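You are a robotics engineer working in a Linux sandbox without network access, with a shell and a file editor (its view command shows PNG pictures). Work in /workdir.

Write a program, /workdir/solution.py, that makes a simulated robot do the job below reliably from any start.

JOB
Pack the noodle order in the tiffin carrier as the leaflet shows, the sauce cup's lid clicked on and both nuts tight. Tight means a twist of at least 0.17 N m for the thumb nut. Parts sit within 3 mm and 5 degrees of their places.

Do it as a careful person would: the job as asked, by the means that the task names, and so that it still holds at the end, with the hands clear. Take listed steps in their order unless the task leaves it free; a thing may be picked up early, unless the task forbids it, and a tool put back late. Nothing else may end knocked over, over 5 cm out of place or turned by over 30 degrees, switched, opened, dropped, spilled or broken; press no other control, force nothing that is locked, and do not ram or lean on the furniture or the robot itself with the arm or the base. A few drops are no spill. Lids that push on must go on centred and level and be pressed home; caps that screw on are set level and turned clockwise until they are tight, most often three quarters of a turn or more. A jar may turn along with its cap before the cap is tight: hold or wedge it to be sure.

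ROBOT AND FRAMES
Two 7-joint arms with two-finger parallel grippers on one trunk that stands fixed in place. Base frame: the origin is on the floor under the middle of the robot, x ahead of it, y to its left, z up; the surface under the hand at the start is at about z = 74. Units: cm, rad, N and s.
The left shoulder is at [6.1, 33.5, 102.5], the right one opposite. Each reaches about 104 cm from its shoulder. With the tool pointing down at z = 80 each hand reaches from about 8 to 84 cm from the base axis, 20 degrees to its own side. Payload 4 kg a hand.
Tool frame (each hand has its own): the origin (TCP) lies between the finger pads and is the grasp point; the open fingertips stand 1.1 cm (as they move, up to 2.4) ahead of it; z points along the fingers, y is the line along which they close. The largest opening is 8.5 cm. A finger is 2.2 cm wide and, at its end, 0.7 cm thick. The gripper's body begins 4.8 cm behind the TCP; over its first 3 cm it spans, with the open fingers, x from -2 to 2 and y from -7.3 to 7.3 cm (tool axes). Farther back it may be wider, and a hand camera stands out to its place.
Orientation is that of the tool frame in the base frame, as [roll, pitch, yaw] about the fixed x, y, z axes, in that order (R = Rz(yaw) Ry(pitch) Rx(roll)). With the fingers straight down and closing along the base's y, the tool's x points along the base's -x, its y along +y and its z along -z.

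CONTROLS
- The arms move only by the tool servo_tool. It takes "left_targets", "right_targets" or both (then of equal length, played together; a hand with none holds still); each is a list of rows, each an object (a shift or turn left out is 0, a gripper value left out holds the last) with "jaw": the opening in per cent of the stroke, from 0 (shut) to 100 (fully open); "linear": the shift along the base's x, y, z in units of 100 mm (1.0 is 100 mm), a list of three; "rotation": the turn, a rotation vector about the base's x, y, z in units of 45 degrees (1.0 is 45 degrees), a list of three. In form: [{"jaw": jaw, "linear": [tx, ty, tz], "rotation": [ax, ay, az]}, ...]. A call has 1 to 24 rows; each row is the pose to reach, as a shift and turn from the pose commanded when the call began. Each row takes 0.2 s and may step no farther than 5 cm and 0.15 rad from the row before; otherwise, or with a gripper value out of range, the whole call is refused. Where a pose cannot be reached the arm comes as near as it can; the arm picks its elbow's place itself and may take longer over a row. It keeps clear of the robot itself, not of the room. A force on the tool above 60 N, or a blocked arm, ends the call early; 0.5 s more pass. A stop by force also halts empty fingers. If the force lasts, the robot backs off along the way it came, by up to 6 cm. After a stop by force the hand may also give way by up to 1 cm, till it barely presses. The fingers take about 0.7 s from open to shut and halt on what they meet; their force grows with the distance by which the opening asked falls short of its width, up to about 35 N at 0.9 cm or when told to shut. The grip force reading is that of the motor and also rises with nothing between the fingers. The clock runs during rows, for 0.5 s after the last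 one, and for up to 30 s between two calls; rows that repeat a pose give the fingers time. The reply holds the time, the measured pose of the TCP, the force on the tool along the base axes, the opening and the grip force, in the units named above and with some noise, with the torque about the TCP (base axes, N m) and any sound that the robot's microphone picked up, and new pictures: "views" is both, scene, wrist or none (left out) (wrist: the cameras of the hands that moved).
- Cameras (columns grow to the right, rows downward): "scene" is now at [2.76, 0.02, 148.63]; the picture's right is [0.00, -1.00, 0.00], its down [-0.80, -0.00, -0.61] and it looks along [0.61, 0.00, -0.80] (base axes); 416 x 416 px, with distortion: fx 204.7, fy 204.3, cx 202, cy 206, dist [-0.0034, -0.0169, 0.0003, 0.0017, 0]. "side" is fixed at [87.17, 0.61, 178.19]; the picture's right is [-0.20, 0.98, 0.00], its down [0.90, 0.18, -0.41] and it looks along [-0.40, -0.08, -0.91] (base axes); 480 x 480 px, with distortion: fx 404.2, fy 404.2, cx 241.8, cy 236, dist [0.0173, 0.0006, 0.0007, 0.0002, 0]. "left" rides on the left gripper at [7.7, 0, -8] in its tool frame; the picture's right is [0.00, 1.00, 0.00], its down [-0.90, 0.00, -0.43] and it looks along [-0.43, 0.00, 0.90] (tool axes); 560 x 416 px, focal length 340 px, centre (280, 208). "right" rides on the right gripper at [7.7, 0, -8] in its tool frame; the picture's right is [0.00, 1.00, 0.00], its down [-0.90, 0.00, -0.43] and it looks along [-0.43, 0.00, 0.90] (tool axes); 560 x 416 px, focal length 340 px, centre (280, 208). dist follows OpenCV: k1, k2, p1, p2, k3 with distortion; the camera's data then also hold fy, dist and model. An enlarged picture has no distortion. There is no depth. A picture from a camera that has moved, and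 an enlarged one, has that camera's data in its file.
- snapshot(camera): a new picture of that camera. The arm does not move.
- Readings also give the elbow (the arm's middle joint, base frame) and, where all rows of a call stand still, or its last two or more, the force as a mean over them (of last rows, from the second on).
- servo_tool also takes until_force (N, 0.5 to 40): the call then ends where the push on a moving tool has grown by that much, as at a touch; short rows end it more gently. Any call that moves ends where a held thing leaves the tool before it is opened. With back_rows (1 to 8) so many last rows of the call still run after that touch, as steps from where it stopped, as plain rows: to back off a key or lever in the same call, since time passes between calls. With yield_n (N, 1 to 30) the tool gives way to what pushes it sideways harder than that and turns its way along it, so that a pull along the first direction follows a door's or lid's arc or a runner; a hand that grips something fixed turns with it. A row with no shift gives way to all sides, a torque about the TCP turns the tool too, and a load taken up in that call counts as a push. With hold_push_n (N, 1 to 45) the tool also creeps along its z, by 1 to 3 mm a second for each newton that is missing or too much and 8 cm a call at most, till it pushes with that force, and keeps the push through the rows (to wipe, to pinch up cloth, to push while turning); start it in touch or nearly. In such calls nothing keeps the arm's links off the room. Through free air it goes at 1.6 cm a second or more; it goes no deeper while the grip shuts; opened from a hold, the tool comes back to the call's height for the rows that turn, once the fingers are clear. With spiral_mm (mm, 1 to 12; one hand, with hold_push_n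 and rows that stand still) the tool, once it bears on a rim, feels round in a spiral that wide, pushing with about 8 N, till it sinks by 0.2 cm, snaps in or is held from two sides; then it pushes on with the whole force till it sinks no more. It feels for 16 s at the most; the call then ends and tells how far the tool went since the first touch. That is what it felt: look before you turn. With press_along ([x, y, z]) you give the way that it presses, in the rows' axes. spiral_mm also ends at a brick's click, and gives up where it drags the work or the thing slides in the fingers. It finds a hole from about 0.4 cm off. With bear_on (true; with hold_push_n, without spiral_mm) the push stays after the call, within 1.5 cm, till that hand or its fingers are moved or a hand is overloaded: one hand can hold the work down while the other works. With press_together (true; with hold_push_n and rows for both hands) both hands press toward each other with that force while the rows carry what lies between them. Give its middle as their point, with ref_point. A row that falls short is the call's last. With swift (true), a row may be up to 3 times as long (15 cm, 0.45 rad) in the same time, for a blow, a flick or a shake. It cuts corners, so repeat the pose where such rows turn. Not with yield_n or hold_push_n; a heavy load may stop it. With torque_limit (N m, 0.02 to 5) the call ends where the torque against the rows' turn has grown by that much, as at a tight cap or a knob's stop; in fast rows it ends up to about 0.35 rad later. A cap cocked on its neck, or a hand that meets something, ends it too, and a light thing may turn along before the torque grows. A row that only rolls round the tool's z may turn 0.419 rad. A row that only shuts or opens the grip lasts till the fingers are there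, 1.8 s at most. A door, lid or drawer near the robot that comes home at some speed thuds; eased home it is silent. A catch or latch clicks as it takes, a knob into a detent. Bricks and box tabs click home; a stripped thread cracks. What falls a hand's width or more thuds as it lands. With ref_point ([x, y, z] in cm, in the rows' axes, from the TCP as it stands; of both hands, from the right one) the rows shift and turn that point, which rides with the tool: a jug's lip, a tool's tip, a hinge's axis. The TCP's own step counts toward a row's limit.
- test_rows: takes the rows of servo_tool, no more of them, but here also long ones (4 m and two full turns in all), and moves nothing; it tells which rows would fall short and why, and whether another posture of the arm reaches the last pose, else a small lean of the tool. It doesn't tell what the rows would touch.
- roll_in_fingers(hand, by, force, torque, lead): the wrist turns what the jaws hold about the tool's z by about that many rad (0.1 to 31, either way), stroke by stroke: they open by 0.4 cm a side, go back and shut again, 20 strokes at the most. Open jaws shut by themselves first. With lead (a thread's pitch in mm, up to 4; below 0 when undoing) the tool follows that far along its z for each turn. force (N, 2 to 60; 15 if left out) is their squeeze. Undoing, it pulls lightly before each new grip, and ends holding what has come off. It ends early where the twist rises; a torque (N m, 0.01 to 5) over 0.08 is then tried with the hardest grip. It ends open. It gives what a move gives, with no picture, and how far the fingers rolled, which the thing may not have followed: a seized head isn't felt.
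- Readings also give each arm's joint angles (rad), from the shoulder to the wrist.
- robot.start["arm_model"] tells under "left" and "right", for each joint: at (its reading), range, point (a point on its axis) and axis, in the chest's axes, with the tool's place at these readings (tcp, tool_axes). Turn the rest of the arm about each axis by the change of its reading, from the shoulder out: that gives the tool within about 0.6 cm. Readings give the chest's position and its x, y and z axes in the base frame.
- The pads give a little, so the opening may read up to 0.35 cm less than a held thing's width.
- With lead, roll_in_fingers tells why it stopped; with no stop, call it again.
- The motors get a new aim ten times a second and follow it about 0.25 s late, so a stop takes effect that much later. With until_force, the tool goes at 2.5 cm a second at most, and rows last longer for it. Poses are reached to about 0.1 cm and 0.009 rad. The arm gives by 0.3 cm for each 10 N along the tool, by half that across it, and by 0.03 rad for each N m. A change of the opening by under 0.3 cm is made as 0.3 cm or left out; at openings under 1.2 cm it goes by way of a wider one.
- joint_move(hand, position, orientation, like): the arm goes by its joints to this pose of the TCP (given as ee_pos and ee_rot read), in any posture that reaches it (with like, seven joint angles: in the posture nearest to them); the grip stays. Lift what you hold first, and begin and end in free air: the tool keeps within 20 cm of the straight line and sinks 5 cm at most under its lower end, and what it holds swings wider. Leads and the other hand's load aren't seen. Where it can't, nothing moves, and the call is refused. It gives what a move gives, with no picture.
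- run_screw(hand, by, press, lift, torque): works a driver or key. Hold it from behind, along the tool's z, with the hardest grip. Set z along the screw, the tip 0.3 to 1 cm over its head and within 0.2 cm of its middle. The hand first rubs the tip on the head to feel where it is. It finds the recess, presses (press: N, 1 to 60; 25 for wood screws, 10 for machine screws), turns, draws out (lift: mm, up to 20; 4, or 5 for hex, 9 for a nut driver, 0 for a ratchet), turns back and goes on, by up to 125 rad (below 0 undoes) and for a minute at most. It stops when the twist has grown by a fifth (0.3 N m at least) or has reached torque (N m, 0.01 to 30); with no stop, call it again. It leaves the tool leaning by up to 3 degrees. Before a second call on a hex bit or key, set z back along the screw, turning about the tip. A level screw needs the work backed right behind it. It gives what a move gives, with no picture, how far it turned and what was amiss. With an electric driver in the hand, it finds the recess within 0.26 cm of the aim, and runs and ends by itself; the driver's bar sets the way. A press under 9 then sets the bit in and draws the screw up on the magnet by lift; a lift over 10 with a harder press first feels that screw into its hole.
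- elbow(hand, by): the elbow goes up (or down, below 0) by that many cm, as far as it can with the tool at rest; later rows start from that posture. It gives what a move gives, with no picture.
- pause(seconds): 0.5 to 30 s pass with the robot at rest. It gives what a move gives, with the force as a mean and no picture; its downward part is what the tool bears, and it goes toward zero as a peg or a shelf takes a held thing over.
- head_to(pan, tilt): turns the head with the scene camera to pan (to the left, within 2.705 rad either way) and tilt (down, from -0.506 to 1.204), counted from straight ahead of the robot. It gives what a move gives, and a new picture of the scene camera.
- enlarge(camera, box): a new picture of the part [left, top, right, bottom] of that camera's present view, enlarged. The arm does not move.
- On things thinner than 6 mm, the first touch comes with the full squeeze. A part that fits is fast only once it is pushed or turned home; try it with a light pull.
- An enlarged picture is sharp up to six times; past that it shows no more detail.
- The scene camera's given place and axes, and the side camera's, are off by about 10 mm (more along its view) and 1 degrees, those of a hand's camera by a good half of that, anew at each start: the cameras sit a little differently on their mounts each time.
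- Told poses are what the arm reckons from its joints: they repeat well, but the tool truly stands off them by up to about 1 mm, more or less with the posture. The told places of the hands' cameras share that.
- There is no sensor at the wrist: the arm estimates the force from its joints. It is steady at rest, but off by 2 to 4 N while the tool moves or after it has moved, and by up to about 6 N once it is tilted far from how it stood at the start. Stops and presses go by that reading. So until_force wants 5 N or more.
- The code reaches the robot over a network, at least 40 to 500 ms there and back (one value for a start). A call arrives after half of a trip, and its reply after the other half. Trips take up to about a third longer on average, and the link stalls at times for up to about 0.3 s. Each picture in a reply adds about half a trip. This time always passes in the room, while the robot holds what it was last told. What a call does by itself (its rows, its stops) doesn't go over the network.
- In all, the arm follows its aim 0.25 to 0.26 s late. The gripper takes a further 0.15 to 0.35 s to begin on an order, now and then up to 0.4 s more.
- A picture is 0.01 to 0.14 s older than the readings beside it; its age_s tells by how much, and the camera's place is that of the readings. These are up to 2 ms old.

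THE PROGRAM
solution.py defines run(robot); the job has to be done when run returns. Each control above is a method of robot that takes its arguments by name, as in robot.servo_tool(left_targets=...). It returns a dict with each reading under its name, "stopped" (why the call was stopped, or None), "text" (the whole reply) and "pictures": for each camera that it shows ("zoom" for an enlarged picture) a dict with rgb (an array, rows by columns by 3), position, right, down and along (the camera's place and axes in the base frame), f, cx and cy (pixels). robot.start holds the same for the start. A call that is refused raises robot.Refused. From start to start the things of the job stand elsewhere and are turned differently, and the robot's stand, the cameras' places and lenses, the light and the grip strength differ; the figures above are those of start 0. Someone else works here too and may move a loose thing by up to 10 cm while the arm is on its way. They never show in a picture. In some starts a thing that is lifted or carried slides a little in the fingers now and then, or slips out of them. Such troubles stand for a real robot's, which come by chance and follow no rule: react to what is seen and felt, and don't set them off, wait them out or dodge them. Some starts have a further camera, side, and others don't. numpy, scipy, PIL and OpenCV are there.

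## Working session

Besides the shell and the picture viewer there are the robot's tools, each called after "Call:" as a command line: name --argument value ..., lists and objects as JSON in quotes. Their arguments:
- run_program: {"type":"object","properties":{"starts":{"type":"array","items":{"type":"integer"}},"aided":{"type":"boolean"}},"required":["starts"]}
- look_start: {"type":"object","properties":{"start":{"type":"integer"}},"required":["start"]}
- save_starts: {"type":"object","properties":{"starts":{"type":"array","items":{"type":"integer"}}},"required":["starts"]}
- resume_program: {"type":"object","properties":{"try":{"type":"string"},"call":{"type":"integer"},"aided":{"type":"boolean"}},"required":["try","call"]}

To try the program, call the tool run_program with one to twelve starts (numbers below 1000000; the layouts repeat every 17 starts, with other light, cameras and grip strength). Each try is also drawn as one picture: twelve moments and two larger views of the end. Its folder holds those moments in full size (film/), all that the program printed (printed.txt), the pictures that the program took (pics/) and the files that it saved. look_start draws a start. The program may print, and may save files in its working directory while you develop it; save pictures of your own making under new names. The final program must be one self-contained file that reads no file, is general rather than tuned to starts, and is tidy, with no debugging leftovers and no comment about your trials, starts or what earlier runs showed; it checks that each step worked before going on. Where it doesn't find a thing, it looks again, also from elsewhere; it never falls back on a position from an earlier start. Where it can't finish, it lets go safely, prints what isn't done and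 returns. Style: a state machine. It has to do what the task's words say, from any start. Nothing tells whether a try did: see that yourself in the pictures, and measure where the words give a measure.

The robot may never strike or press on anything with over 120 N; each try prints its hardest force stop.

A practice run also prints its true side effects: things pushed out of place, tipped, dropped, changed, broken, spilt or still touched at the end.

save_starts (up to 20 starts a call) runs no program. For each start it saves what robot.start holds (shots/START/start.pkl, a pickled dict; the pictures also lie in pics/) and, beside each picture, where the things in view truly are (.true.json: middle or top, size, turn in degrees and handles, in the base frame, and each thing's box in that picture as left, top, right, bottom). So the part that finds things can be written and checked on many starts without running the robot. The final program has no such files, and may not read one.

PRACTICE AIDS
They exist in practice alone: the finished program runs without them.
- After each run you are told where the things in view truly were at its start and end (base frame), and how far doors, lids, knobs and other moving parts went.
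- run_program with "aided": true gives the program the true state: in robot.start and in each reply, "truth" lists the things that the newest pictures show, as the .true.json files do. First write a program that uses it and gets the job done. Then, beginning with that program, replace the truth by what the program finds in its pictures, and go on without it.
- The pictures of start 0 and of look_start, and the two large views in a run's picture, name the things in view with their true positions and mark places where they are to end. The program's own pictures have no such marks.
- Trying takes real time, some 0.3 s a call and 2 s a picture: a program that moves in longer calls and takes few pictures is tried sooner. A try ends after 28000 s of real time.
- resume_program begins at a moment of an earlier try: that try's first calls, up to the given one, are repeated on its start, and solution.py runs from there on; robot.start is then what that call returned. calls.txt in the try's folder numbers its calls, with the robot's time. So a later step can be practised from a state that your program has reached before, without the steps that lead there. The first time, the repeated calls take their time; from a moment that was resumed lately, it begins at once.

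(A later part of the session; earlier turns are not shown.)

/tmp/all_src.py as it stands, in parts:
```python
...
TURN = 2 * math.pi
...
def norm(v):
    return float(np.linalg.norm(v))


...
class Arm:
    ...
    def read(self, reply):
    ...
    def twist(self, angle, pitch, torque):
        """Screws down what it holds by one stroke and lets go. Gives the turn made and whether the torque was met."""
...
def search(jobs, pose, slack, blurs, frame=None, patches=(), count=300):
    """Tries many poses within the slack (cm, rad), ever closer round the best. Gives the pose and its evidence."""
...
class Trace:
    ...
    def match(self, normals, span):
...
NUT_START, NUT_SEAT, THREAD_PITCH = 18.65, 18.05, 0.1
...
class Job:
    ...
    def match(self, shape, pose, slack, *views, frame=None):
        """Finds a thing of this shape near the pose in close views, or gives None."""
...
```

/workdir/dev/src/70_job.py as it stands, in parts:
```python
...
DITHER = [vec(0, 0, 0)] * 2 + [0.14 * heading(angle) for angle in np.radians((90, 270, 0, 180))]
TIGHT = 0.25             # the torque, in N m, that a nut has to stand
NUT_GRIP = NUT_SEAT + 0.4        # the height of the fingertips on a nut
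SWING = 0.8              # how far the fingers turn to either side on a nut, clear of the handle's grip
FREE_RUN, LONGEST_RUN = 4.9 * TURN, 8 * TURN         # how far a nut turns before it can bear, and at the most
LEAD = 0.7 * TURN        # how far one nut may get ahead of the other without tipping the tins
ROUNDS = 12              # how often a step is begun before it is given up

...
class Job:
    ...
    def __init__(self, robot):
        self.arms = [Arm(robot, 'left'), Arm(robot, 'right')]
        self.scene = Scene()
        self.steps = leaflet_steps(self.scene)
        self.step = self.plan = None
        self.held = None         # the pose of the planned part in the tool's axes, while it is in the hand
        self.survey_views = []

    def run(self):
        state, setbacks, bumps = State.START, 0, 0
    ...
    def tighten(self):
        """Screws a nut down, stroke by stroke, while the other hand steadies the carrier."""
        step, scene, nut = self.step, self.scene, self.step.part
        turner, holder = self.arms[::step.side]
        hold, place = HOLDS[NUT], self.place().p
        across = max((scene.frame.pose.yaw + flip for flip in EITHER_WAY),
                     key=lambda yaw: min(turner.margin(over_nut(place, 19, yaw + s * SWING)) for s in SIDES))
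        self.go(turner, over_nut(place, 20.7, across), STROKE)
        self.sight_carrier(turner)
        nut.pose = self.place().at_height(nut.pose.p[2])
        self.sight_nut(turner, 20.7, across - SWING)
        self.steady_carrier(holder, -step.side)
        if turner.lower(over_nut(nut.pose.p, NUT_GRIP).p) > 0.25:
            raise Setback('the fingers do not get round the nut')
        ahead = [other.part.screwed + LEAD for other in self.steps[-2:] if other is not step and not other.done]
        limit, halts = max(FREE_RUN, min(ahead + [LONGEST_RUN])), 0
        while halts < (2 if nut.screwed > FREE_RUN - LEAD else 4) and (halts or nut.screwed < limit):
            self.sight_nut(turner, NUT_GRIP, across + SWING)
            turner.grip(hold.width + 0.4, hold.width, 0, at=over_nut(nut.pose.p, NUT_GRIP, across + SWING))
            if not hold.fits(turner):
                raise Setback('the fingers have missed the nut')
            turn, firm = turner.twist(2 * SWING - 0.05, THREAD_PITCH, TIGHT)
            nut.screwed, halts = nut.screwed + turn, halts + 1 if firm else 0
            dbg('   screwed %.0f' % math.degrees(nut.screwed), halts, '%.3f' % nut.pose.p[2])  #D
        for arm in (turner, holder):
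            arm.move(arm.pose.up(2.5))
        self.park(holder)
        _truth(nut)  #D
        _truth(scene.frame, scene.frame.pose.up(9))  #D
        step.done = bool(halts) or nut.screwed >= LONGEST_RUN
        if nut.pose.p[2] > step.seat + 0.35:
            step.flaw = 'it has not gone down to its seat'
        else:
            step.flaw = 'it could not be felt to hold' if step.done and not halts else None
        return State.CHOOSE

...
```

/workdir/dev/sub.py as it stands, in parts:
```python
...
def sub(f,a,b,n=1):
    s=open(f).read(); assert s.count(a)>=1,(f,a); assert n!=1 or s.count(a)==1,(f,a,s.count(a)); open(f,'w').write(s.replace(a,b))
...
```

```bash
cd /workdir; grep "WATCH" runs/043_start91/log.txt | cut -c1-200
```

```text
 638 1360.5 WATCH (1, 'fork') ([59.2, -2.6], 175.0, 0) ([59.2, -2.4], 100.0, 0) ([59.1, -2.6], -120.0, 0) [74.0, 93.3] [68.0, 119.0]
 644 1375.3 WATCH (1, 'fork', '88', False) ([59.2, -2.6], 175.0, 0) ([59.2, -2.4], 100.0, 0) ([59.1, -2.6], -120.0, 0) [74.0, 93.3] [68.0, 30.0]
 650 1389.7 WATCH (1, 'fork', '89', False) ([59.2, -2.6], 175.0, 0) ([59.2, -2.4], 100.0, 0) ([59.1, -2.6], -120.0, 0) [74.0, 93.3] [68.0, -58.0]
 656 1404.1 WATCH (1, 'fork', '89', False) ([59.2, -2.6], 175.0, 0) ([59.2, -2.4], 100.0, 0) ([59.1, -2.6], -120.0, 0) [74.0, 93.3] [68.0, -147.0]
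 662 1418.4 WATCH (1, 'fork', '89', False) ([59.2, -2.6], 175.0, 0) ([59.2, -2.4], 100.0, 0) ([59.1, -2.6], -120.0, 0) [74.0, 93.3] [68.0, 124.0]
 668 1432.5 WATCH (1, 'fork', '89', False) ([59.2, -2.6], 175.0, 0) ([59.2, -2.4], 100.0, 0) ([59.1, -2.6], -120.0, 0) [74.0, 93.3] [68.0, 48.0]
 674 1451.4 WATCH (1, 'fork', '6', True) ([59.1, -2.6], 174.0, 0) ([59.2, -2.4], 100.0, 0) ([59.1, -2.6], -120.0, 0) [74.0, 93.3] [68.0, 37.0]
 680 1469.3 WATCH (1, 'fork', '26', True) ([58.5, -2.6], 172.0, 0) ([58.7, -2.4], 98.0, 0) ([58.9, -2.7], -123.0, 0) [74.0, 93.3] [65.0, 8.0]
 696 1503.5 WATCH (-1, 'press') ([58.5, -2.6], 172.0, 0) ([58.7, -2.4], 98.0, 0) ([58.9, -2.7], -123.0, 0) [74.0, 93.3] [65.0, 8.0]
 702 1525.5 WATCH (-1, 'press', '7', True) ([58.4, -2.6], 171.0, 0) ([58.7, -2.4], 97.0, 0) ([58.9, -2.7], -123.0, 0) [74.0, 93.3] [26.0, 9.0]
 708 1543.0 WATCH (-1, 'press', '19', True) ([58.4, -2.6], 171.0, 0) ([58.6, -2.4], 97.0, 0) ([58.9, -2.8], -123.0, 0) [74.0, 93.3] [15.0, 9.0]
 714 1562.5 WATCH (-1, 'press', '4', True) ([58.4, -2.6], 171.0, 0) ([58.6, -2.3], 97.0, 0) ([58.9, -2.8], -123.0, 0) [74.0, 93.3] [-16.0, 9.0]
 720 1573.1 WATCH undone ([58.0, -2.5], 171.0, 0) ([58.3, -2.2], 97.0, 0) ([58.9, -2.8], -123.0, 0) [74.0, 93.3] [70.0, 11.0]
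 727 1596.5 WATCH (-1, 'press', '30', True) ([57.5, -2.3], 171.0, 0) ([58.1, -2.1], 97.0, 0) ([58.9, -2.8], -123.0, 0) [74.0, 93.3] [9.0, 12.0]
 736 1608.2 WATCH (-1, 'grip') ([57.4, -2.3], 171.0, 0) ([57.9, -2.1], 97.0, 0) ([58.9, -2.8], -123.0, 0) [74.0, 93.3] [10.0, 12.0]
 742 1618.2 WATCH undone ([56.9, -2.1], 171.0, 0) ([57.4, -1.8], 96.0, 0) ([58.9, -2.8], -123.0, 0) [74.0, 93.3] [103.0, 13.0]
 749 1634.2 WATCH (-1, 'grip', '89', False) ([56.8, -2.1], 171.0, 0) ([57.4, -1.8], 96.0, 0) ([58.9, -2.8], -123.0, 0) [74.0, 93.3] [17.0, 14.0]
 755 1656.1 WATCH (-1, 'grip', '42', True) ([56.5, -2.0], 171.0, 0) ([56.8, -1.5], 96.0, 0) ([58.8, -2.8], -123.0, 0) [74.0, 93.3] [-24.0, 15.0]
 763 1665.9 WATCH (-1, 'fork') ([56.5, -2.0], 171.0, 0) ([56.8, -1.5], 96.0, 0) ([58.8, -2.8], -123.0, 0) [74.0, 93.3] [-24.0, 15.0]
 769 1676.3 WATCH undone ([56.5, -1.9], 170.0, 0) ([56.8, -1.5], 96.0, 0) ([58.8, -2.7], -123.0, 0) [74.0, 93.3] [68.0, 16.0]
 776 1690.7 WATCH ('fork', 'own', 'o') ([56.5, -2.0], 170.0, 0) ([56.8, -1.5], 96.0, 0) ([58.8, -2.8], -123.0, 0) [74.0, 93.3] [-21.0, 17.0]
 783 1701.8 WATCH ('fork', 'own', 'o') ([56.5, -2.0], 170.0, 0) ([56.8, -1.5], 96.0, 0) ([58.8, -2.8], -123.0, 0) [74.0, 93.3] [-30.0, 17.0]
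 791 1711.8 WATCH (-1, 'fork') ([56.5, -2.0], 170.0, 0) ([56.8, -1.5], 96.0, 0) ([58.8, -2.8], -123.0, 0) [74.0, 93.3] [-30.0, 17.0]
 797 1722.3 WATCH undone ([56.5, -2.0], 170.0, 0) ([56.8, -1.5], 96.0, 0) ([58.8, -2.8], -123.0, 0) [74.0, 93.3] [62.0, 17.0]
 804 1739.1 WATCH (-1, 'fork', '89', False) ([56.5, -2.0], 170.0, 0) ([56.8, -1.5], 96.0, 0) ([58.8, -2.8], -123.0, 0) [74.0, 93.3] [-19.0, 18.0]
 810 1760.7 WATCH (-1, 'fork', '10', True) ([56.5, -2.0], 170.0, 0) ([56.8, -1.5], 96.0, 0) ([58.8, -2.8], -124.0, 0) [74.0, 93.3] [-46.0, 18.0]
 817 1768.5 WATCH (-1, 'fork') ([56.5, -2.0], 170.0, 0) ([56.8, -1.5], 96.0, 0) ([58.8, -2.8], -124.0, 0) [74.0, 93.3] [-46.0, 18.0]
 823 1779.1 WATCH undone ([56.5, -2.0], 170.0, 0) ([56.8, -1.5], 96.0, 0) ([58.8, -2.8], -123.0, 0) [74.0, 93.3] [33.0, 19.0]
 830 1792.8 WATCH gripped 6 s ([56.5, -2.0], 170.0, 0) ([56.8, -1.5], 96.0, 0) ([58.8, -2.8], -123.0, 0) [74.0, 93.3] [33.0, 19.0]
 832 1799.9 WATCH ('fork', 'own', 'd') ([56.5, -2.0], 170.0, 0) ([56.8, -1.5], 96.0, 0) ([58.8, -2.8], -123.0, 0) [74.0, 93.3] [-46.0, 20.0]
 834 1807.0 WATCH held 6 s ([56.4, -2.0], 170.0, 0) ([56.7, -1.5], 96.0, 0) ([58.8, -2.8], -123.0, 0) [74.0, 93.3] [-46.0, 20.0]
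 841 1822.7 WATCH gripped 6 s ([56.4, -2.1], 170.0, 0) ([56.7, -1.6], 96.0, 0) ([58.7, -2.8], -123.0, 0) [74.0, 93.3] [-45.0, 22.0]
 843 1825.8 WATCH ('fork', 'own', 'd') ([56.6, -1.8], 168.0, 0) ([56.9, -1.3], 94.0, 0) ([59.0, -2.7], -125.0, 0) [74.0, 93.3] [-56.0, 20.0]
 845 1833.0 WATCH held 6 s ([56.6, -1.8], 167.0, 0) ([56.9, -1.3], 93.0, 0) ([58.9, -2.7], -126.0, 0) [74.0, 93.3] [-56.0, 19.0]
 849 1837.8 WATCH (-1, 'none') ([56.6, -1.8], 167.0, 0) ([56.9, -1.3], 93.0, 0) ([58.9, -2.7], -126.0, 0) [74.0, 93.3] [-56.0, 19.0]
 855 1847.9 WATCH undone ([56.6, -1.8], 167.0, 0) ([56.9, -1.3], 93.0, 0) ([58.9, -2.7], -126.0, 0) [74.0, 93.3] [34.0, 19.0]
 862 1870.8 WATCH (-1, 'none', '29', True) ([56.6, -1.8], 167.0, 0) ([56.9, -1.3], 93.0, 0) ([58.9, -2.7], -126.0, 0) [74.0, 93.3] [-27.0, 19.0]
 868 1889.0 WATCH (-1, 'none', '21', True) ([56.5, -1.8], 167.0, 0) ([56.9, -1.3], 93.0, 0) ([58.8, -2.7], -126.0, 0) [74.0, 93.3] [-50.0, 20.0]
```

```bash
cd /workdir/dev; cat > ht.py <<'EOF'
# per stroke near the end: wrist turn counted / true advance of the nut, * = halt
import glob,re,sys,numpy as np
for run in sorted(sum((glob.glob('/workdir/runs/%s*'%a) for a in sys.argv[1:]),[])):
    L=open(run+'/log.txt').read().split('\n'); ev=[]; side=None; pos=None
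    for l in L:
        if '== TIGHTEN' in l: ev.append(('visit',l.split()[4][0]))
        m=re.match(r'\s*\d+\s+[\d.]+ ([lr]) roll_ \[(.*?)\].*rolled: (\S+)',l)
        if m: ev.append(('roll',m[1],np.array(m[2].split(),float)[:2],'stopped' in l,float(m[3])))
        m=re.search(r'TRUTH thumb nut \[(.*?)\] (\S+)',l)
        if m and ev: ev.append(('t',np.array(m[1].split(','),float)[:2],float(m[2])))
        m=re.search(r'screwed (\d+)',l)
        if m: ev.append(('s',int(m[1])))
    out=[];free=0;false=0
    for i,e in enumerate(ev):
        if e[0]=='visit': out.append('|')
        if e[0]!='roll': continue
        near=lambda seq: next((x[2] for x in seq if x[0]=='t' and np.linalg.norm(x[1]-e[2])<3),None)
        a,b=near(ev[i::-1]),near(ev[i:]); s=next((x[1] for x in ev[i:] if x[0]=='s'),0)
        if a is None or b is None: continue
        adv=(a-b+60)%360-60
        if s<1780: free+=1; false+=e[3]
        if e[3] or adv<84 and s>1780: out.append('%s%d:%d%s'%(e[1],s,adv,'*'*e[3]))
    if free: print(run[-11:],'false %d/%d'%(false,free),' '.join(out))
EOF
./py ht.py 036 037 039
```

```text
036_start55 false 0/40 | | | l2220:85* l2241:4* | r2065:56* r2092:40*
036_start57 false 0/40 | | | l2226:-3* l2246:7* | r2147:16* r2163:17*
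036_start58 false 0/40 | | | | | | | | | | | | |
036_start61 false 0/40 | | | l2220:85* l2225:2* | r2151:12* r2180:10*
036_start65 false 0/40 | | | l2219:80 l2225:20* l2235:3* | r2139:32* r2154:7*
036_start66 false 0/40 | | | l2215:81* l2216:4* | r2137:37* r2138:5*
036_start67 false 0/40 | | | l2220:76 l2241:6* l2242:-1* | r2153:23* r2159:5*
037_start69 false 0/40 | | r1877:41* r1890:2* |
037_start71 false 0/40 | | |
037_start73 false 0/40 | | |
037_start75 false 0/40 | | |
037_start77 false 0/40 | | r1954:52 r1957:1* r1962:0* |
037_start79 false 0/40 | | |
037_start81 false 0/40 | | r1886:44* r1890:9* |
037_start85 false 0/40 | | |
039_start86 false 0/40 | | | l2221:74 l2236:-1* l2251:-2* | r2132:82 r2161:30* r2174:2*
039_start87 false 0/40 | | | l1954:48 l1989:3* l2078:1 l2080:3* l2084:0* | r2398:69 r2432:19* r2442:11*
039_start88 false 0/40 | | | l2215:83* l2219:2* | r2140:33* r2153:2*
039_start89 false 0/40 | | | l2220:76 l2238:3* l2251:-4* | r2154:19* r2160:15*
039_start90 false 0/40 | | | l2218:93* l2232:1* | r2132:79 r2150:16* r2161:13*
039_start91 false 0/40 | | | l2219:77 l2221:8* l2241:24* | r2173:23* r2179:1*
039_start92 false 0/40 | | | l2220:72 l2238:1* l2259:3* | r2147:37* r2156:2*
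039_start93 false 0/40 | | r1882:46* r1885:11* | l1876:36* l1881:6*
```

```bash
cd /workdir/dev/src; cat > /tmp/e.py <<'EOF'
from sub import *
f='70_job.py'
sub(f,"""TIGHT = 0.25             # the torque, in N m, that a nut has to stand
""","""SNUG, TIGHT = 0.14, 0.24         # the torques, in N m, at which the first nut waits for the other, and both end
""")
sub(f,"""ROUNDS = 12 ""","""SETTLING = 0.45 * TURN   # how far one nut may turn without slackening the other
ROUNDS = 12 """)
sub(f,"""        self.survey_views = []

    def run""","""        self.snug = False        # whether a nut bears on the handle
        self.survey_views = []

    def run""")
sub(f,"""        ahead = [other.part.screwed + LEAD for other in self.steps[-2:] if other is not step and not other.done]
        limit, halts = max(FREE_RUN, min(ahead + [LONGEST_RUN])), 0
""","""        limit = LONGEST_RUN if other.done else np.clip(other.part.screwed + LEAD, FREE_RUN, LONGEST_RUN)
        before, halts, torque = nut.screwed, 0, TIGHT
""")
sub(f,"""            turn, firm = turner.twist(2 * SWING - 0.05, THREAD_PITCH, TIGHT)
""","""            torque = TIGHT if self.snug or nut.screwed < FREE_RUN else SNUG
            turn, firm = turner.twist(2 * SWING - 0.05, THREAD_PITCH, torque)
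""")
sub(f,"""        step.done = bool(halts) or nut.screwed >= LONGEST_RUN
""","""        self.snug = self.snug or halts > 0
        step.done = halts > 0 and torque == TIGHT or nut.screwed >= LONGEST_RUN
        other.done = other.done and nut.screwed - before < SETTLING
""")
sub(f,"""        turner, holder = self.arms[::step.side]
""","""        turner, holder = self.arms[::step.side]
        other = self.steps[-2:][step.side > 0]
""")
EOF
../py /tmp/e.py; cd ../..; for r in 90 93; do n=$(grep -n "SETBACK the handle is stuck" runs/039_start$r/log.txt | cut -d: -f1); a=$(grep -n "== THREAD handle" runs/039_start$r/log.txt | head -1| cut -d: -f1); echo "--- $r"; sed -n "${a},$((n+6))p" runs/039_start$r/log.txt | grep -v "match\|TRUTH" | sed 's/q467.*sw -\?[0-9]*//; s/Tz \S* //' | cut -c1-150 | head -52; done
```

```text
--- 90
 271  450.5 == THREAD handle wall 532
 272  453.7 l servo [ 59.28  20.32 101.37] yaw -169.2 lean [-8.68 -0.54] F [-1.7  1.6 -0.7] op 1.56 34.8  
 273  456.7 l servo [ 62.66  -6.76 101.35] yaw -93.3 lean [ -1.39 -20.16] F [-1.6  1.  -0.9] op 1.56 34.8  
 275  456.7    guard 0.81 [ 0.07 -0.08 -0.  ] 77
 275  456.7    aim <62.86 -6.68 89.95 yaw -92.9 tilt 0.0> askew 0.132 gap 1.85
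 276  458.3 l servo [62.67 -7.28 98.71] yaw -93.7 lean [  6.55 -19.17] F [-3.3 -0.7 -1.4] op 1.56 34.9  
 278  460.0 l servo [62.75 -7.31 97.4 ] yaw -93.5 lean [  6.48 -19.04] F [-2.4 -0.1 -0.3] op 1.56 34.6  stopped in row 3 (left hand): TOUCH
 279  461.2 l servo [62.75 -7.3  97.23] yaw -93.5 lean [  6.48 -19.15] F [-1.8 -0.3  1.3] op 1.56 34.8  stopped in row 2 (left hand): TOUCH
 279  461.2    load at <62.89 -6.70 91.08 yaw -92.6 tilt 0.2> wanted 90.80
 280  461.2    slid [0.18 0.09]
 281  462.4 l servo [62.74 -7.31 97.22] yaw -93.5 lean [  6.47 -19.21] F [-1.8  0.2  3.2] op 1.56 34.6  
 281  462.4    load at <62.81 -6.70 90.95 yaw -92.9 tilt 0.5> wanted 90.80
 282  463.5 l servo [62.77 -7.31 97.21] yaw -93.5 lean [  6.25 -19.25] F [-0.5 -0.3  1.7] op 1.56 34.3  stopped in row 2 (left hand): TOUCH
 282  463.5    load at <62.84 -6.72 90.94 yaw -92.9 tilt 0.5> wanted 89.80
 283  463.5    slid [0.17 0.1 ]
 284  464.8 l servo [62.69 -7.43 97.27] yaw -93.9 lean [  7.19 -20.19] F [-2.8  0.4  4. ] op 1.56 35.4  
 285  465.9 l servo [62.74 -7.43 97.28] yaw -93.7 lean [  7.46 -20.35] F [-1.2 -1.3  2.5] op 1.56 34.1  stopped in row 2 (left hand): TOUCH
 285  465.9    load at <62.92 -6.75 91.06 yaw -92.7 tilt 0.1> wanted 89.80
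 286  465.9    slid [0.2  0.08]
 287  467.1 l servo [62.65 -7.28 97.18] yaw -94.1 lean [  6.3  -21.09] F [-0.5 -3.7  1.9] op 1.56 34.7  
 288  468.1 l servo [62.69 -7.23 97.16] yaw -93.9 lean [  6.36 -21.13] F [-2.2 -2.5  1.4] op 1.56 34.5  stopped in row 2 (left hand): TOUCH
 288  468.1    load at <62.87 -6.63 90.85 yaw -92.9 tilt 0.1> wanted 89.80
 289  468.1    slid [0.12 0.09]
 290  469.3 l servo [62.64 -7.29 97.19] yaw -94.2 lean [  6.83 -21.7 ] F [-2.5 -3.5  0.5] op 1.56 35.1  
 291  470.4 l servo [62.7  -7.21 97.15] yaw -93.8 lean [  6.78 -21.76] F [-1.7  0.1  1.2] op 1.56 34.4  stopped in row 2 (left hand): TOUCH
 291  470.4    load at <62.87 -6.63 90.86 yaw -92.8 tilt 0.3> wanted 89.80
 292  470.4    slid [0.1  0.07]
 293  471.6 l servo [62.64 -7.3  97.17] yaw -93.9 lean [  7.27 -22.87] F [-0.7 -1.   0.5] op 1.56 34.6  
 294  472.6 l servo [62.75 -7.25 97.16] yaw -93.8 lean [  7.42 -22.87] F [-1.   0.6 -0.9] op 1.56 35.0  stopped in row 2 (left hand): TOUCH
 294  472.6    load at <62.92 -6.63 90.87 yaw -92.9 tilt 0.5> wanted 89.80
 295  472.6    slid [0.09 0.13]
 296  473.8 l servo [62.7  -7.25 97.14] yaw -93.9 lean [  7.46 -24.29] F [-3.8 -0.3  0.4] op 1.56 34.7  
 297  474.9 l servo [62.71 -7.18 97.11] yaw -93.7 lean [  7.11 -24.54] F [-2.7 -0.1 -0.4] op 1.56 34.9  stopped in row 3 (left hand): TOUCH
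 297  474.9    load at <62.95 -6.65 90.79 yaw -93.0 tilt 0.5> wanted 89.80
 298  474.9    slid [0.01 0.01]
 299  476.1 l servo [62.7  -7.26 97.14] yaw -93.7 lean [  7.47 -24.16] F [-1.2  0.3  1.8] op 1.56 34.7  
 299  476.1 SETBACK the handle is stuck above its seat 
 299  476.1 == RECOVER handle wall 583
 300  477.2 l pause [62.69 -7.26 97.14] yaw -93.7 lean [  7.47 -24.16] F [-0.88  0.61  1.68] op 1.56 35.6  
 301  478.3 r pause [ 39.99 -42.01 106.02] yaw 178.0 lean [-0.1  -0.11] F [ 1.95  1.08 -2.42] op 8.51 0.1  
 301  478.3 == SET_DOWN handle wall 586
 302  481.5 l servo [ 58.7   22.71 100.83] yaw -177.2 lean [-11.9   -2.43] F [-2.5  0.3 -1.1] op 1.56 34.7  
 303  484.7 l servo [56.43 40.31 82.39] yaw 134.1 lean [-22.59  10.7 ] F [-3.5 -0.1 -0.8] op 1.56 34.3  
--- 93
 270  498.9 == THREAD handle wall 563
 271  502.5 l servo [ 56.96   4.38 101.46] yaw 106.9 lean [-0.3  0. ] F [-0.2 -0.3  0.2] op 1.55 37.0  
 273  502.5    guard 1.00 [ 0.08 -0.04  0.  ] 56
 273  502.5    aim <56.96 4.32 89.95 yaw 106.9 tilt 0.0> askew 0.069 gap 3.01
 274  504.9 l servo [56.91  4.68 99.42] yaw 106.9 lean [-3.79  1.03] F [ 0.6 -1.5 -0.4] op 1.55 37.0  
 276  506.6 l servo [56.82  4.81 99.39] yaw 106.5 lean [-4.47  0.98] F [-0.1 -1.1  0.7] op 1.55 36.4  
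 277  508.3 l servo [56.91  4.77 97.61] yaw 106.5 lean [-4.47  0.98] F [-0.3 -1.3  0.8] op 1.55 36.4  
 277  508.3    load at <57.01 4.32 90.73 yaw 106.6 tilt 0.0> wanted 90.80
 278  508.3    slid [0.06 0.02]
 279  510.0 l servo [56.89  4.73 97.73] yaw 106.5 lean [-4.44  0.87] F [-0.3 -1.3  0.2] op 1.55 37.0  
 279  510.0    load at <56.99 4.30 90.86 yaw 106.7 tilt 0.3> wanted 90.80
 280  511.6 l servo [56.76  4.74 97.18] yaw 106.5 lean [-4.33  0.9 ] F [ 0.2 -0.2  2.2] op 1.55 36.8  stopped in row 3 (left hand): TOUCH
 281  512.8 l servo [56.89  4.68 97.08] yaw 106.5 lean [-4.17  0.95] F [-1.6  0.4  7.5] op 1.55 36.5  
 281  512.8    load at <56.98 4.28 90.21 yaw 106.7 tilt 0.6> wanted 89.80
 282  512.8    slid [0.16 0.07]
 283  514.6 l servo [56.89  4.89 97.19] yaw 106.9 lean [-5.7   0.21] F [ 0.5 -3.4 -0.5] op 1.55 36.5  
 284  516.0 l servo [56.88  4.88 97.18] yaw 106.9 lean [-5.6  0.3] F [-0.1 -3.1 -0.1] op 1.55 36.9  stopped in row 2 (left hand): TOUCH
 284  516.0    load at <57.01 4.35 90.38 yaw 106.9 tilt 0.1> wanted 89.80
 285  516.0    slid [0.15 0.18]
 286  517.9 l servo [56.89  4.63 97.62] yaw 106.9 lean [-4.58  0.67] F [-0.6 -0.1 -1.2] op 1.55 36.7  
 287  519.2 l servo [56.87  4.79 97.08] yaw 106.9 lean [-4.5   0.82] F [ 0.3 -0.6  0.5] op 1.55 36.5  stopped in row 3 (left hand): TOUCH
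 288  520.4 l servo [56.87  4.77 97.06] yaw 106.9 lean [-4.27  0.65] F [ 0.  -0.4  5.9] op 1.55 36.2  
 288  520.4    load at <56.98 4.42 90.25 yaw 107.1 tilt 0.3> wanted 89.80
 289  520.4    slid [0.05 0.03]
 290  522.4 l servo [56.91  4.69 97.1 ] yaw 107.0 lean [-4.73  1.34] F [ 0.5 -1.3  0.2] op 1.55 36.6  
 291  523.9 l servo [56.88  4.57 97.04] yaw 107.0 lean [-4.17  1.27] F [0.6 0.3 1. ] op 1.55 37.2  stopped in row 2 (left hand): TOUCH
 291  523.9    load at <56.92 4.26 90.26 yaw 107.1 tilt 0.4> wanted 89.80
 292  523.9    slid [0.27 0.24]
 293  525.8 l servo [56.85  4.93 97.5 ] yaw 107.0 lean [-6.54  0.42] F [-0.3 -1.5 -1. ] op 1.55 36.8  
 294  527.1 l servo [56.87  4.88 97.22] yaw 107.0 lean [-6.51  0.31] F [1.3 0.5 1.9] op 1.55 37.1  stopped in row 2 (left hand): TOUCH
 295  528.5 l servo [56.85  4.86 97.17] yaw 107.0 lean [-6.43  0.46] F [0.1 0.1 1.2] op 1.55 36.7  stopped in row 2 (left hand): TOUCH
 295  528.5    load at <56.97 4.29 90.43 yaw 106.7 tilt 0.3> wanted 89.80
 296  528.5    slid [0.14 0.05]
 297  530.1 l servo [56.82  4.88 97.48] yaw 107.0 lean [-6.99 -0.07] F [-0.2  0.1 -1.3] op 1.55 36.6  
 298  531.4 l servo [56.75  4.88 97.15] yaw 107.0 lean [-6.88 -0.04] F [-0.3  0.6  1.6] op 1.55 36.7  stopped in row 2 (left hand): TOUCH
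 299  532.8 l servo [56.77  4.81 97.1 ] yaw 106.9 lean [-6.59  0.  ] F [ 0.  -0.1  0.5] op 1.55 36.9  stopped in row 2 (left hand): TOUCH
 299  532.8    load at <56.94 4.29 90.42 yaw 106.6 tilt 0.5> wanted 89.80
 300  532.8    slid [0.14 0.14]
 301  534.5 l servo [56.87  4.84 97.46] yaw 107.0 lean [-7.08  0.02] F [-0.5 -1.5 -2. ] op 1.55 37.0  
 301  534.5 SETBACK the handle is stuck above its seat 
 301  534.5 == RECOVER handle wall 626
 302  535.8 l pause [56.87  4.84 97.45] yaw 107.0 lean [-7.08  0.02] F [-0.5  -1.44 -2.04] op 1.55 36.5  
 303  537.1 r pause [ 40.01 -41.99 106.03] yaw 166.6 lean [0.12 0.09] F [ 0.16  1.62 -1.66] op 8.53 0.0  
 303  537.1 == SET_DOWN handle wall 629
 304  540.9 l servo [49.28 35.84 82.65] yaw 100.8 lean [-7.27  1.37] F [-0.4 -0.5 -0.3] op 1.55 37.4  
 305  542.6 l servo [49.35 35.88 81.24] yaw 100.8 lean [-7.38  1.35] F [-0.9  0.3 -0.8] op 1.55 36.6  stopped in row 3 (left hand): TOUCH
```

```bash
cd /workdir; for r in 86 92; do echo "--- $r"; grep -B1 -A7 "SETBACK" runs/039_start$r/log.txt | grep -v "match\|TRUTH\|pause\|CHOOSE" | sed 's/q467.*sw -\?[0-9]*//; s/Tz \S* //; s/lean.*F/F/; s/; the commanded.*//' | cut -c1-170; done; cd dev; ./py drops.py 039 2>&1 | tail -12 | cut -c1-200
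```

```text
--- 86
  65  143.7 l servo [56.61 -4.92 94.87] yaw -93.6 F [0.6 0.  0. ] op 0.0 30.6  heard: thud | stopped in row 4 (left hand): the held thing left the tool
  65  143.7 SETBACK a part slipped out of the left hand 
  65  143.7 == RECOVER green tin wall 173
  68  148.1 l servo [56.61 -4.92 94.87] yaw -93.6 F [ 0.68  0.07 -0.08] op 1.4 0.1  
  69  151.8 l servo [ 39.96  41.99 105.99] yaw -93.6 F [ 0.1 -0.2 -0.7] op 1.4 0.1  
  69  151.8 == CHECK green tin wall 179
--
 105  219.9 r servo [ 64.83 -24.07  99.04] yaw 105.7 F [ 1.1  0.3 -1.2] op 0.0 27.2  heard: thud | stopped in row 6 (right hand): the held thing left the tool
 105  219.9 SETBACK a part slipped out of the right hand 
 105  219.9 == RECOVER yellow tin wall 252
 108  224.3 r servo [ 64.84 -24.06  99.04] yaw 105.6 F [ 0.35 -0.01 -1.07] op 1.4 0.1  
 109  226.9 r servo [ 39.97 -41.97 106.03] yaw 105.6 F [ 0.9  0.4 -0.6] op 1.4 0.3  
 109  226.9 == FIND yellow tin wall 259
--
 163  323.2 r servo [61.98 -5.12 83.38] yaw -154.4 F [0.  0.4 2.5] op 5.21 4.6  stopped in row 4 (right hand): the held thing left the tool
 163  323.2 SETBACK a part slipped out of the right hand 
 163  323.2 == RECOVER noodle nest wall 370
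 166  327.7 r servo [61.97 -5.13 83.37] yaw -154.4 F [ 0.66 -0.12  0.08] op 6.13 0.0  
 167  329.0 r servo [62.03 -5.09 85.87] yaw -154.4 F [ 0.3  0.  -0.8] op 6.13 0.0  
 167  329.0 == CHECK noodle nest wall 377
 168  331.2 r servo [61.95 -5.22 97.69] yaw -154.4 F [ 0.5 -0.6 -1.8] op 8.53 0.0  
--- 92
 132  249.2 r servo [ 56.67 -14.57  99.08] yaw -111.1 F [-0.6 -0.4 -0.5] op 0.0 26.2  heard: thud | stopped in row 8 (right hand): the held thing left the tool
 132  249.2 SETBACK a part slipped out of the right hand 
 132  249.2 == RECOVER yellow tin wall 291
 135  253.4 r servo [ 56.67 -14.57  99.1 ] yaw -111.2 F [-0.35 -0.85 -0.32] op 1.4 0.0  
 136  256.1 r servo [ 39.97 -41.99 106.01] yaw -111.2 F [-0.5  0.4 -0.8] op 1.4 0.0  
 136  256.1 == FIND yellow tin wall 297
039_start86 65 THREAD green tin [56.61 -4.92 94.87] thud | from [61.9, -5.2, 97.2] -> ['[61.9, -5.2, 77.4] y-94.0 t0']
039_start86 105 THREAD yellow tin [ 64.83 -24.07  99.04] thud | from [60.0, -25.6, 76.6] -> ['[60.4, -26.4, 76.6] y-97.0 t0']
039_start91 343 SET_ON second nut [ 67.02 -26.41  97.29] thud | from [62.4, 3.4, 93.3] -> ['[69.8, -29.2, 74.7] y148.0 t0', '[62.4, 3.4, 93.3] y100.0 t0']
039_start92 132 THREAD yellow tin [ 56.67 -14.57  99.08] thud | from [62.8, -23.9, 76.6] -> ['[62.5, -22.6, 76.6] y-122.0 t0']
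```

```bash
cd /workdir; python3 dev/build.py; python3 dev/names.py | grep -v attrs; sed -n '/def tighten/,/def recover/p' dev/src/70_job.py | grep -v '#D'
```

```text
undefined set()
unused ['__matmul__', '__call__', '__repr__']
long []
    def tighten(self):
        """Screws a nut down, stroke by stroke, while the other hand steadies the carrier."""
        step, scene, nut = self.step, self.scene, self.step.part
        turner, holder = self.arms[::step.side]
        other = self.steps[-2:][step.side > 0]
        hold, place = HOLDS[NUT], self.place().p
        across = max((scene.frame.pose.yaw + flip for flip in EITHER_WAY),
                     key=lambda yaw: min(turner.margin(over_nut(place, 19, yaw + s * SWING)) for s in SIDES))
        self.go(turner, over_nut(place, 20.7, across), STROKE)
        self.sight_carrier(turner)
        nut.pose = self.place().at_height(nut.pose.p[2])
        self.sight_nut(turner, 20.7, across - SWING)
        self.steady_carrier(holder, -step.side)
        if turner.lower(over_nut(nut.pose.p, NUT_GRIP).p) > 0.25:
            raise Setback('the fingers do not get round the nut')
        limit = LONGEST_RUN if other.done else np.clip(other.part.screwed + LEAD, FREE_RUN, LONGEST_RUN)
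        before, halts, torque = nut.screwed, 0, TIGHT
        while halts < (2 if nut.screwed > FREE_RUN - LEAD else 4) and (halts or nut.screwed < limit):
            self.sight_nut(turner, NUT_GRIP, across + SWING)
            turner.grip(hold.width + 0.4, hold.width, 0, at=over_nut(nut.pose.p, NUT_GRIP, across + SWING))
            if not hold.fits(turner):
                raise Setback('the fingers have missed the nut')
            torque = TIGHT if self.snug or nut.screwed < FREE_RUN else SNUG
            turn, firm = turner.twist(2 * SWING - 0.05, THREAD_PITCH, torque)
            nut.screwed, halts = nut.screwed + turn, halts + 1 if firm else 0
        for arm in (turner, holder):
            arm.move(arm.pose.up(2.5))
        self.park(holder)
        self.snug = self.snug or halts > 0
        step.done = halts > 0 and torque == TIGHT or nut.screwed >= LONGEST_RUN
        other.done = other.done and nut.screwed - before < SETTLING
        if nut.pose.p[2] > step.seat + 0.35:
            step.flaw = 'it has not gone down to its seat'
        else:
            step.flaw = 'it could not be felt to hold' if step.done and not halts else None
        return State.CHOOSE

    def recover(self):
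```

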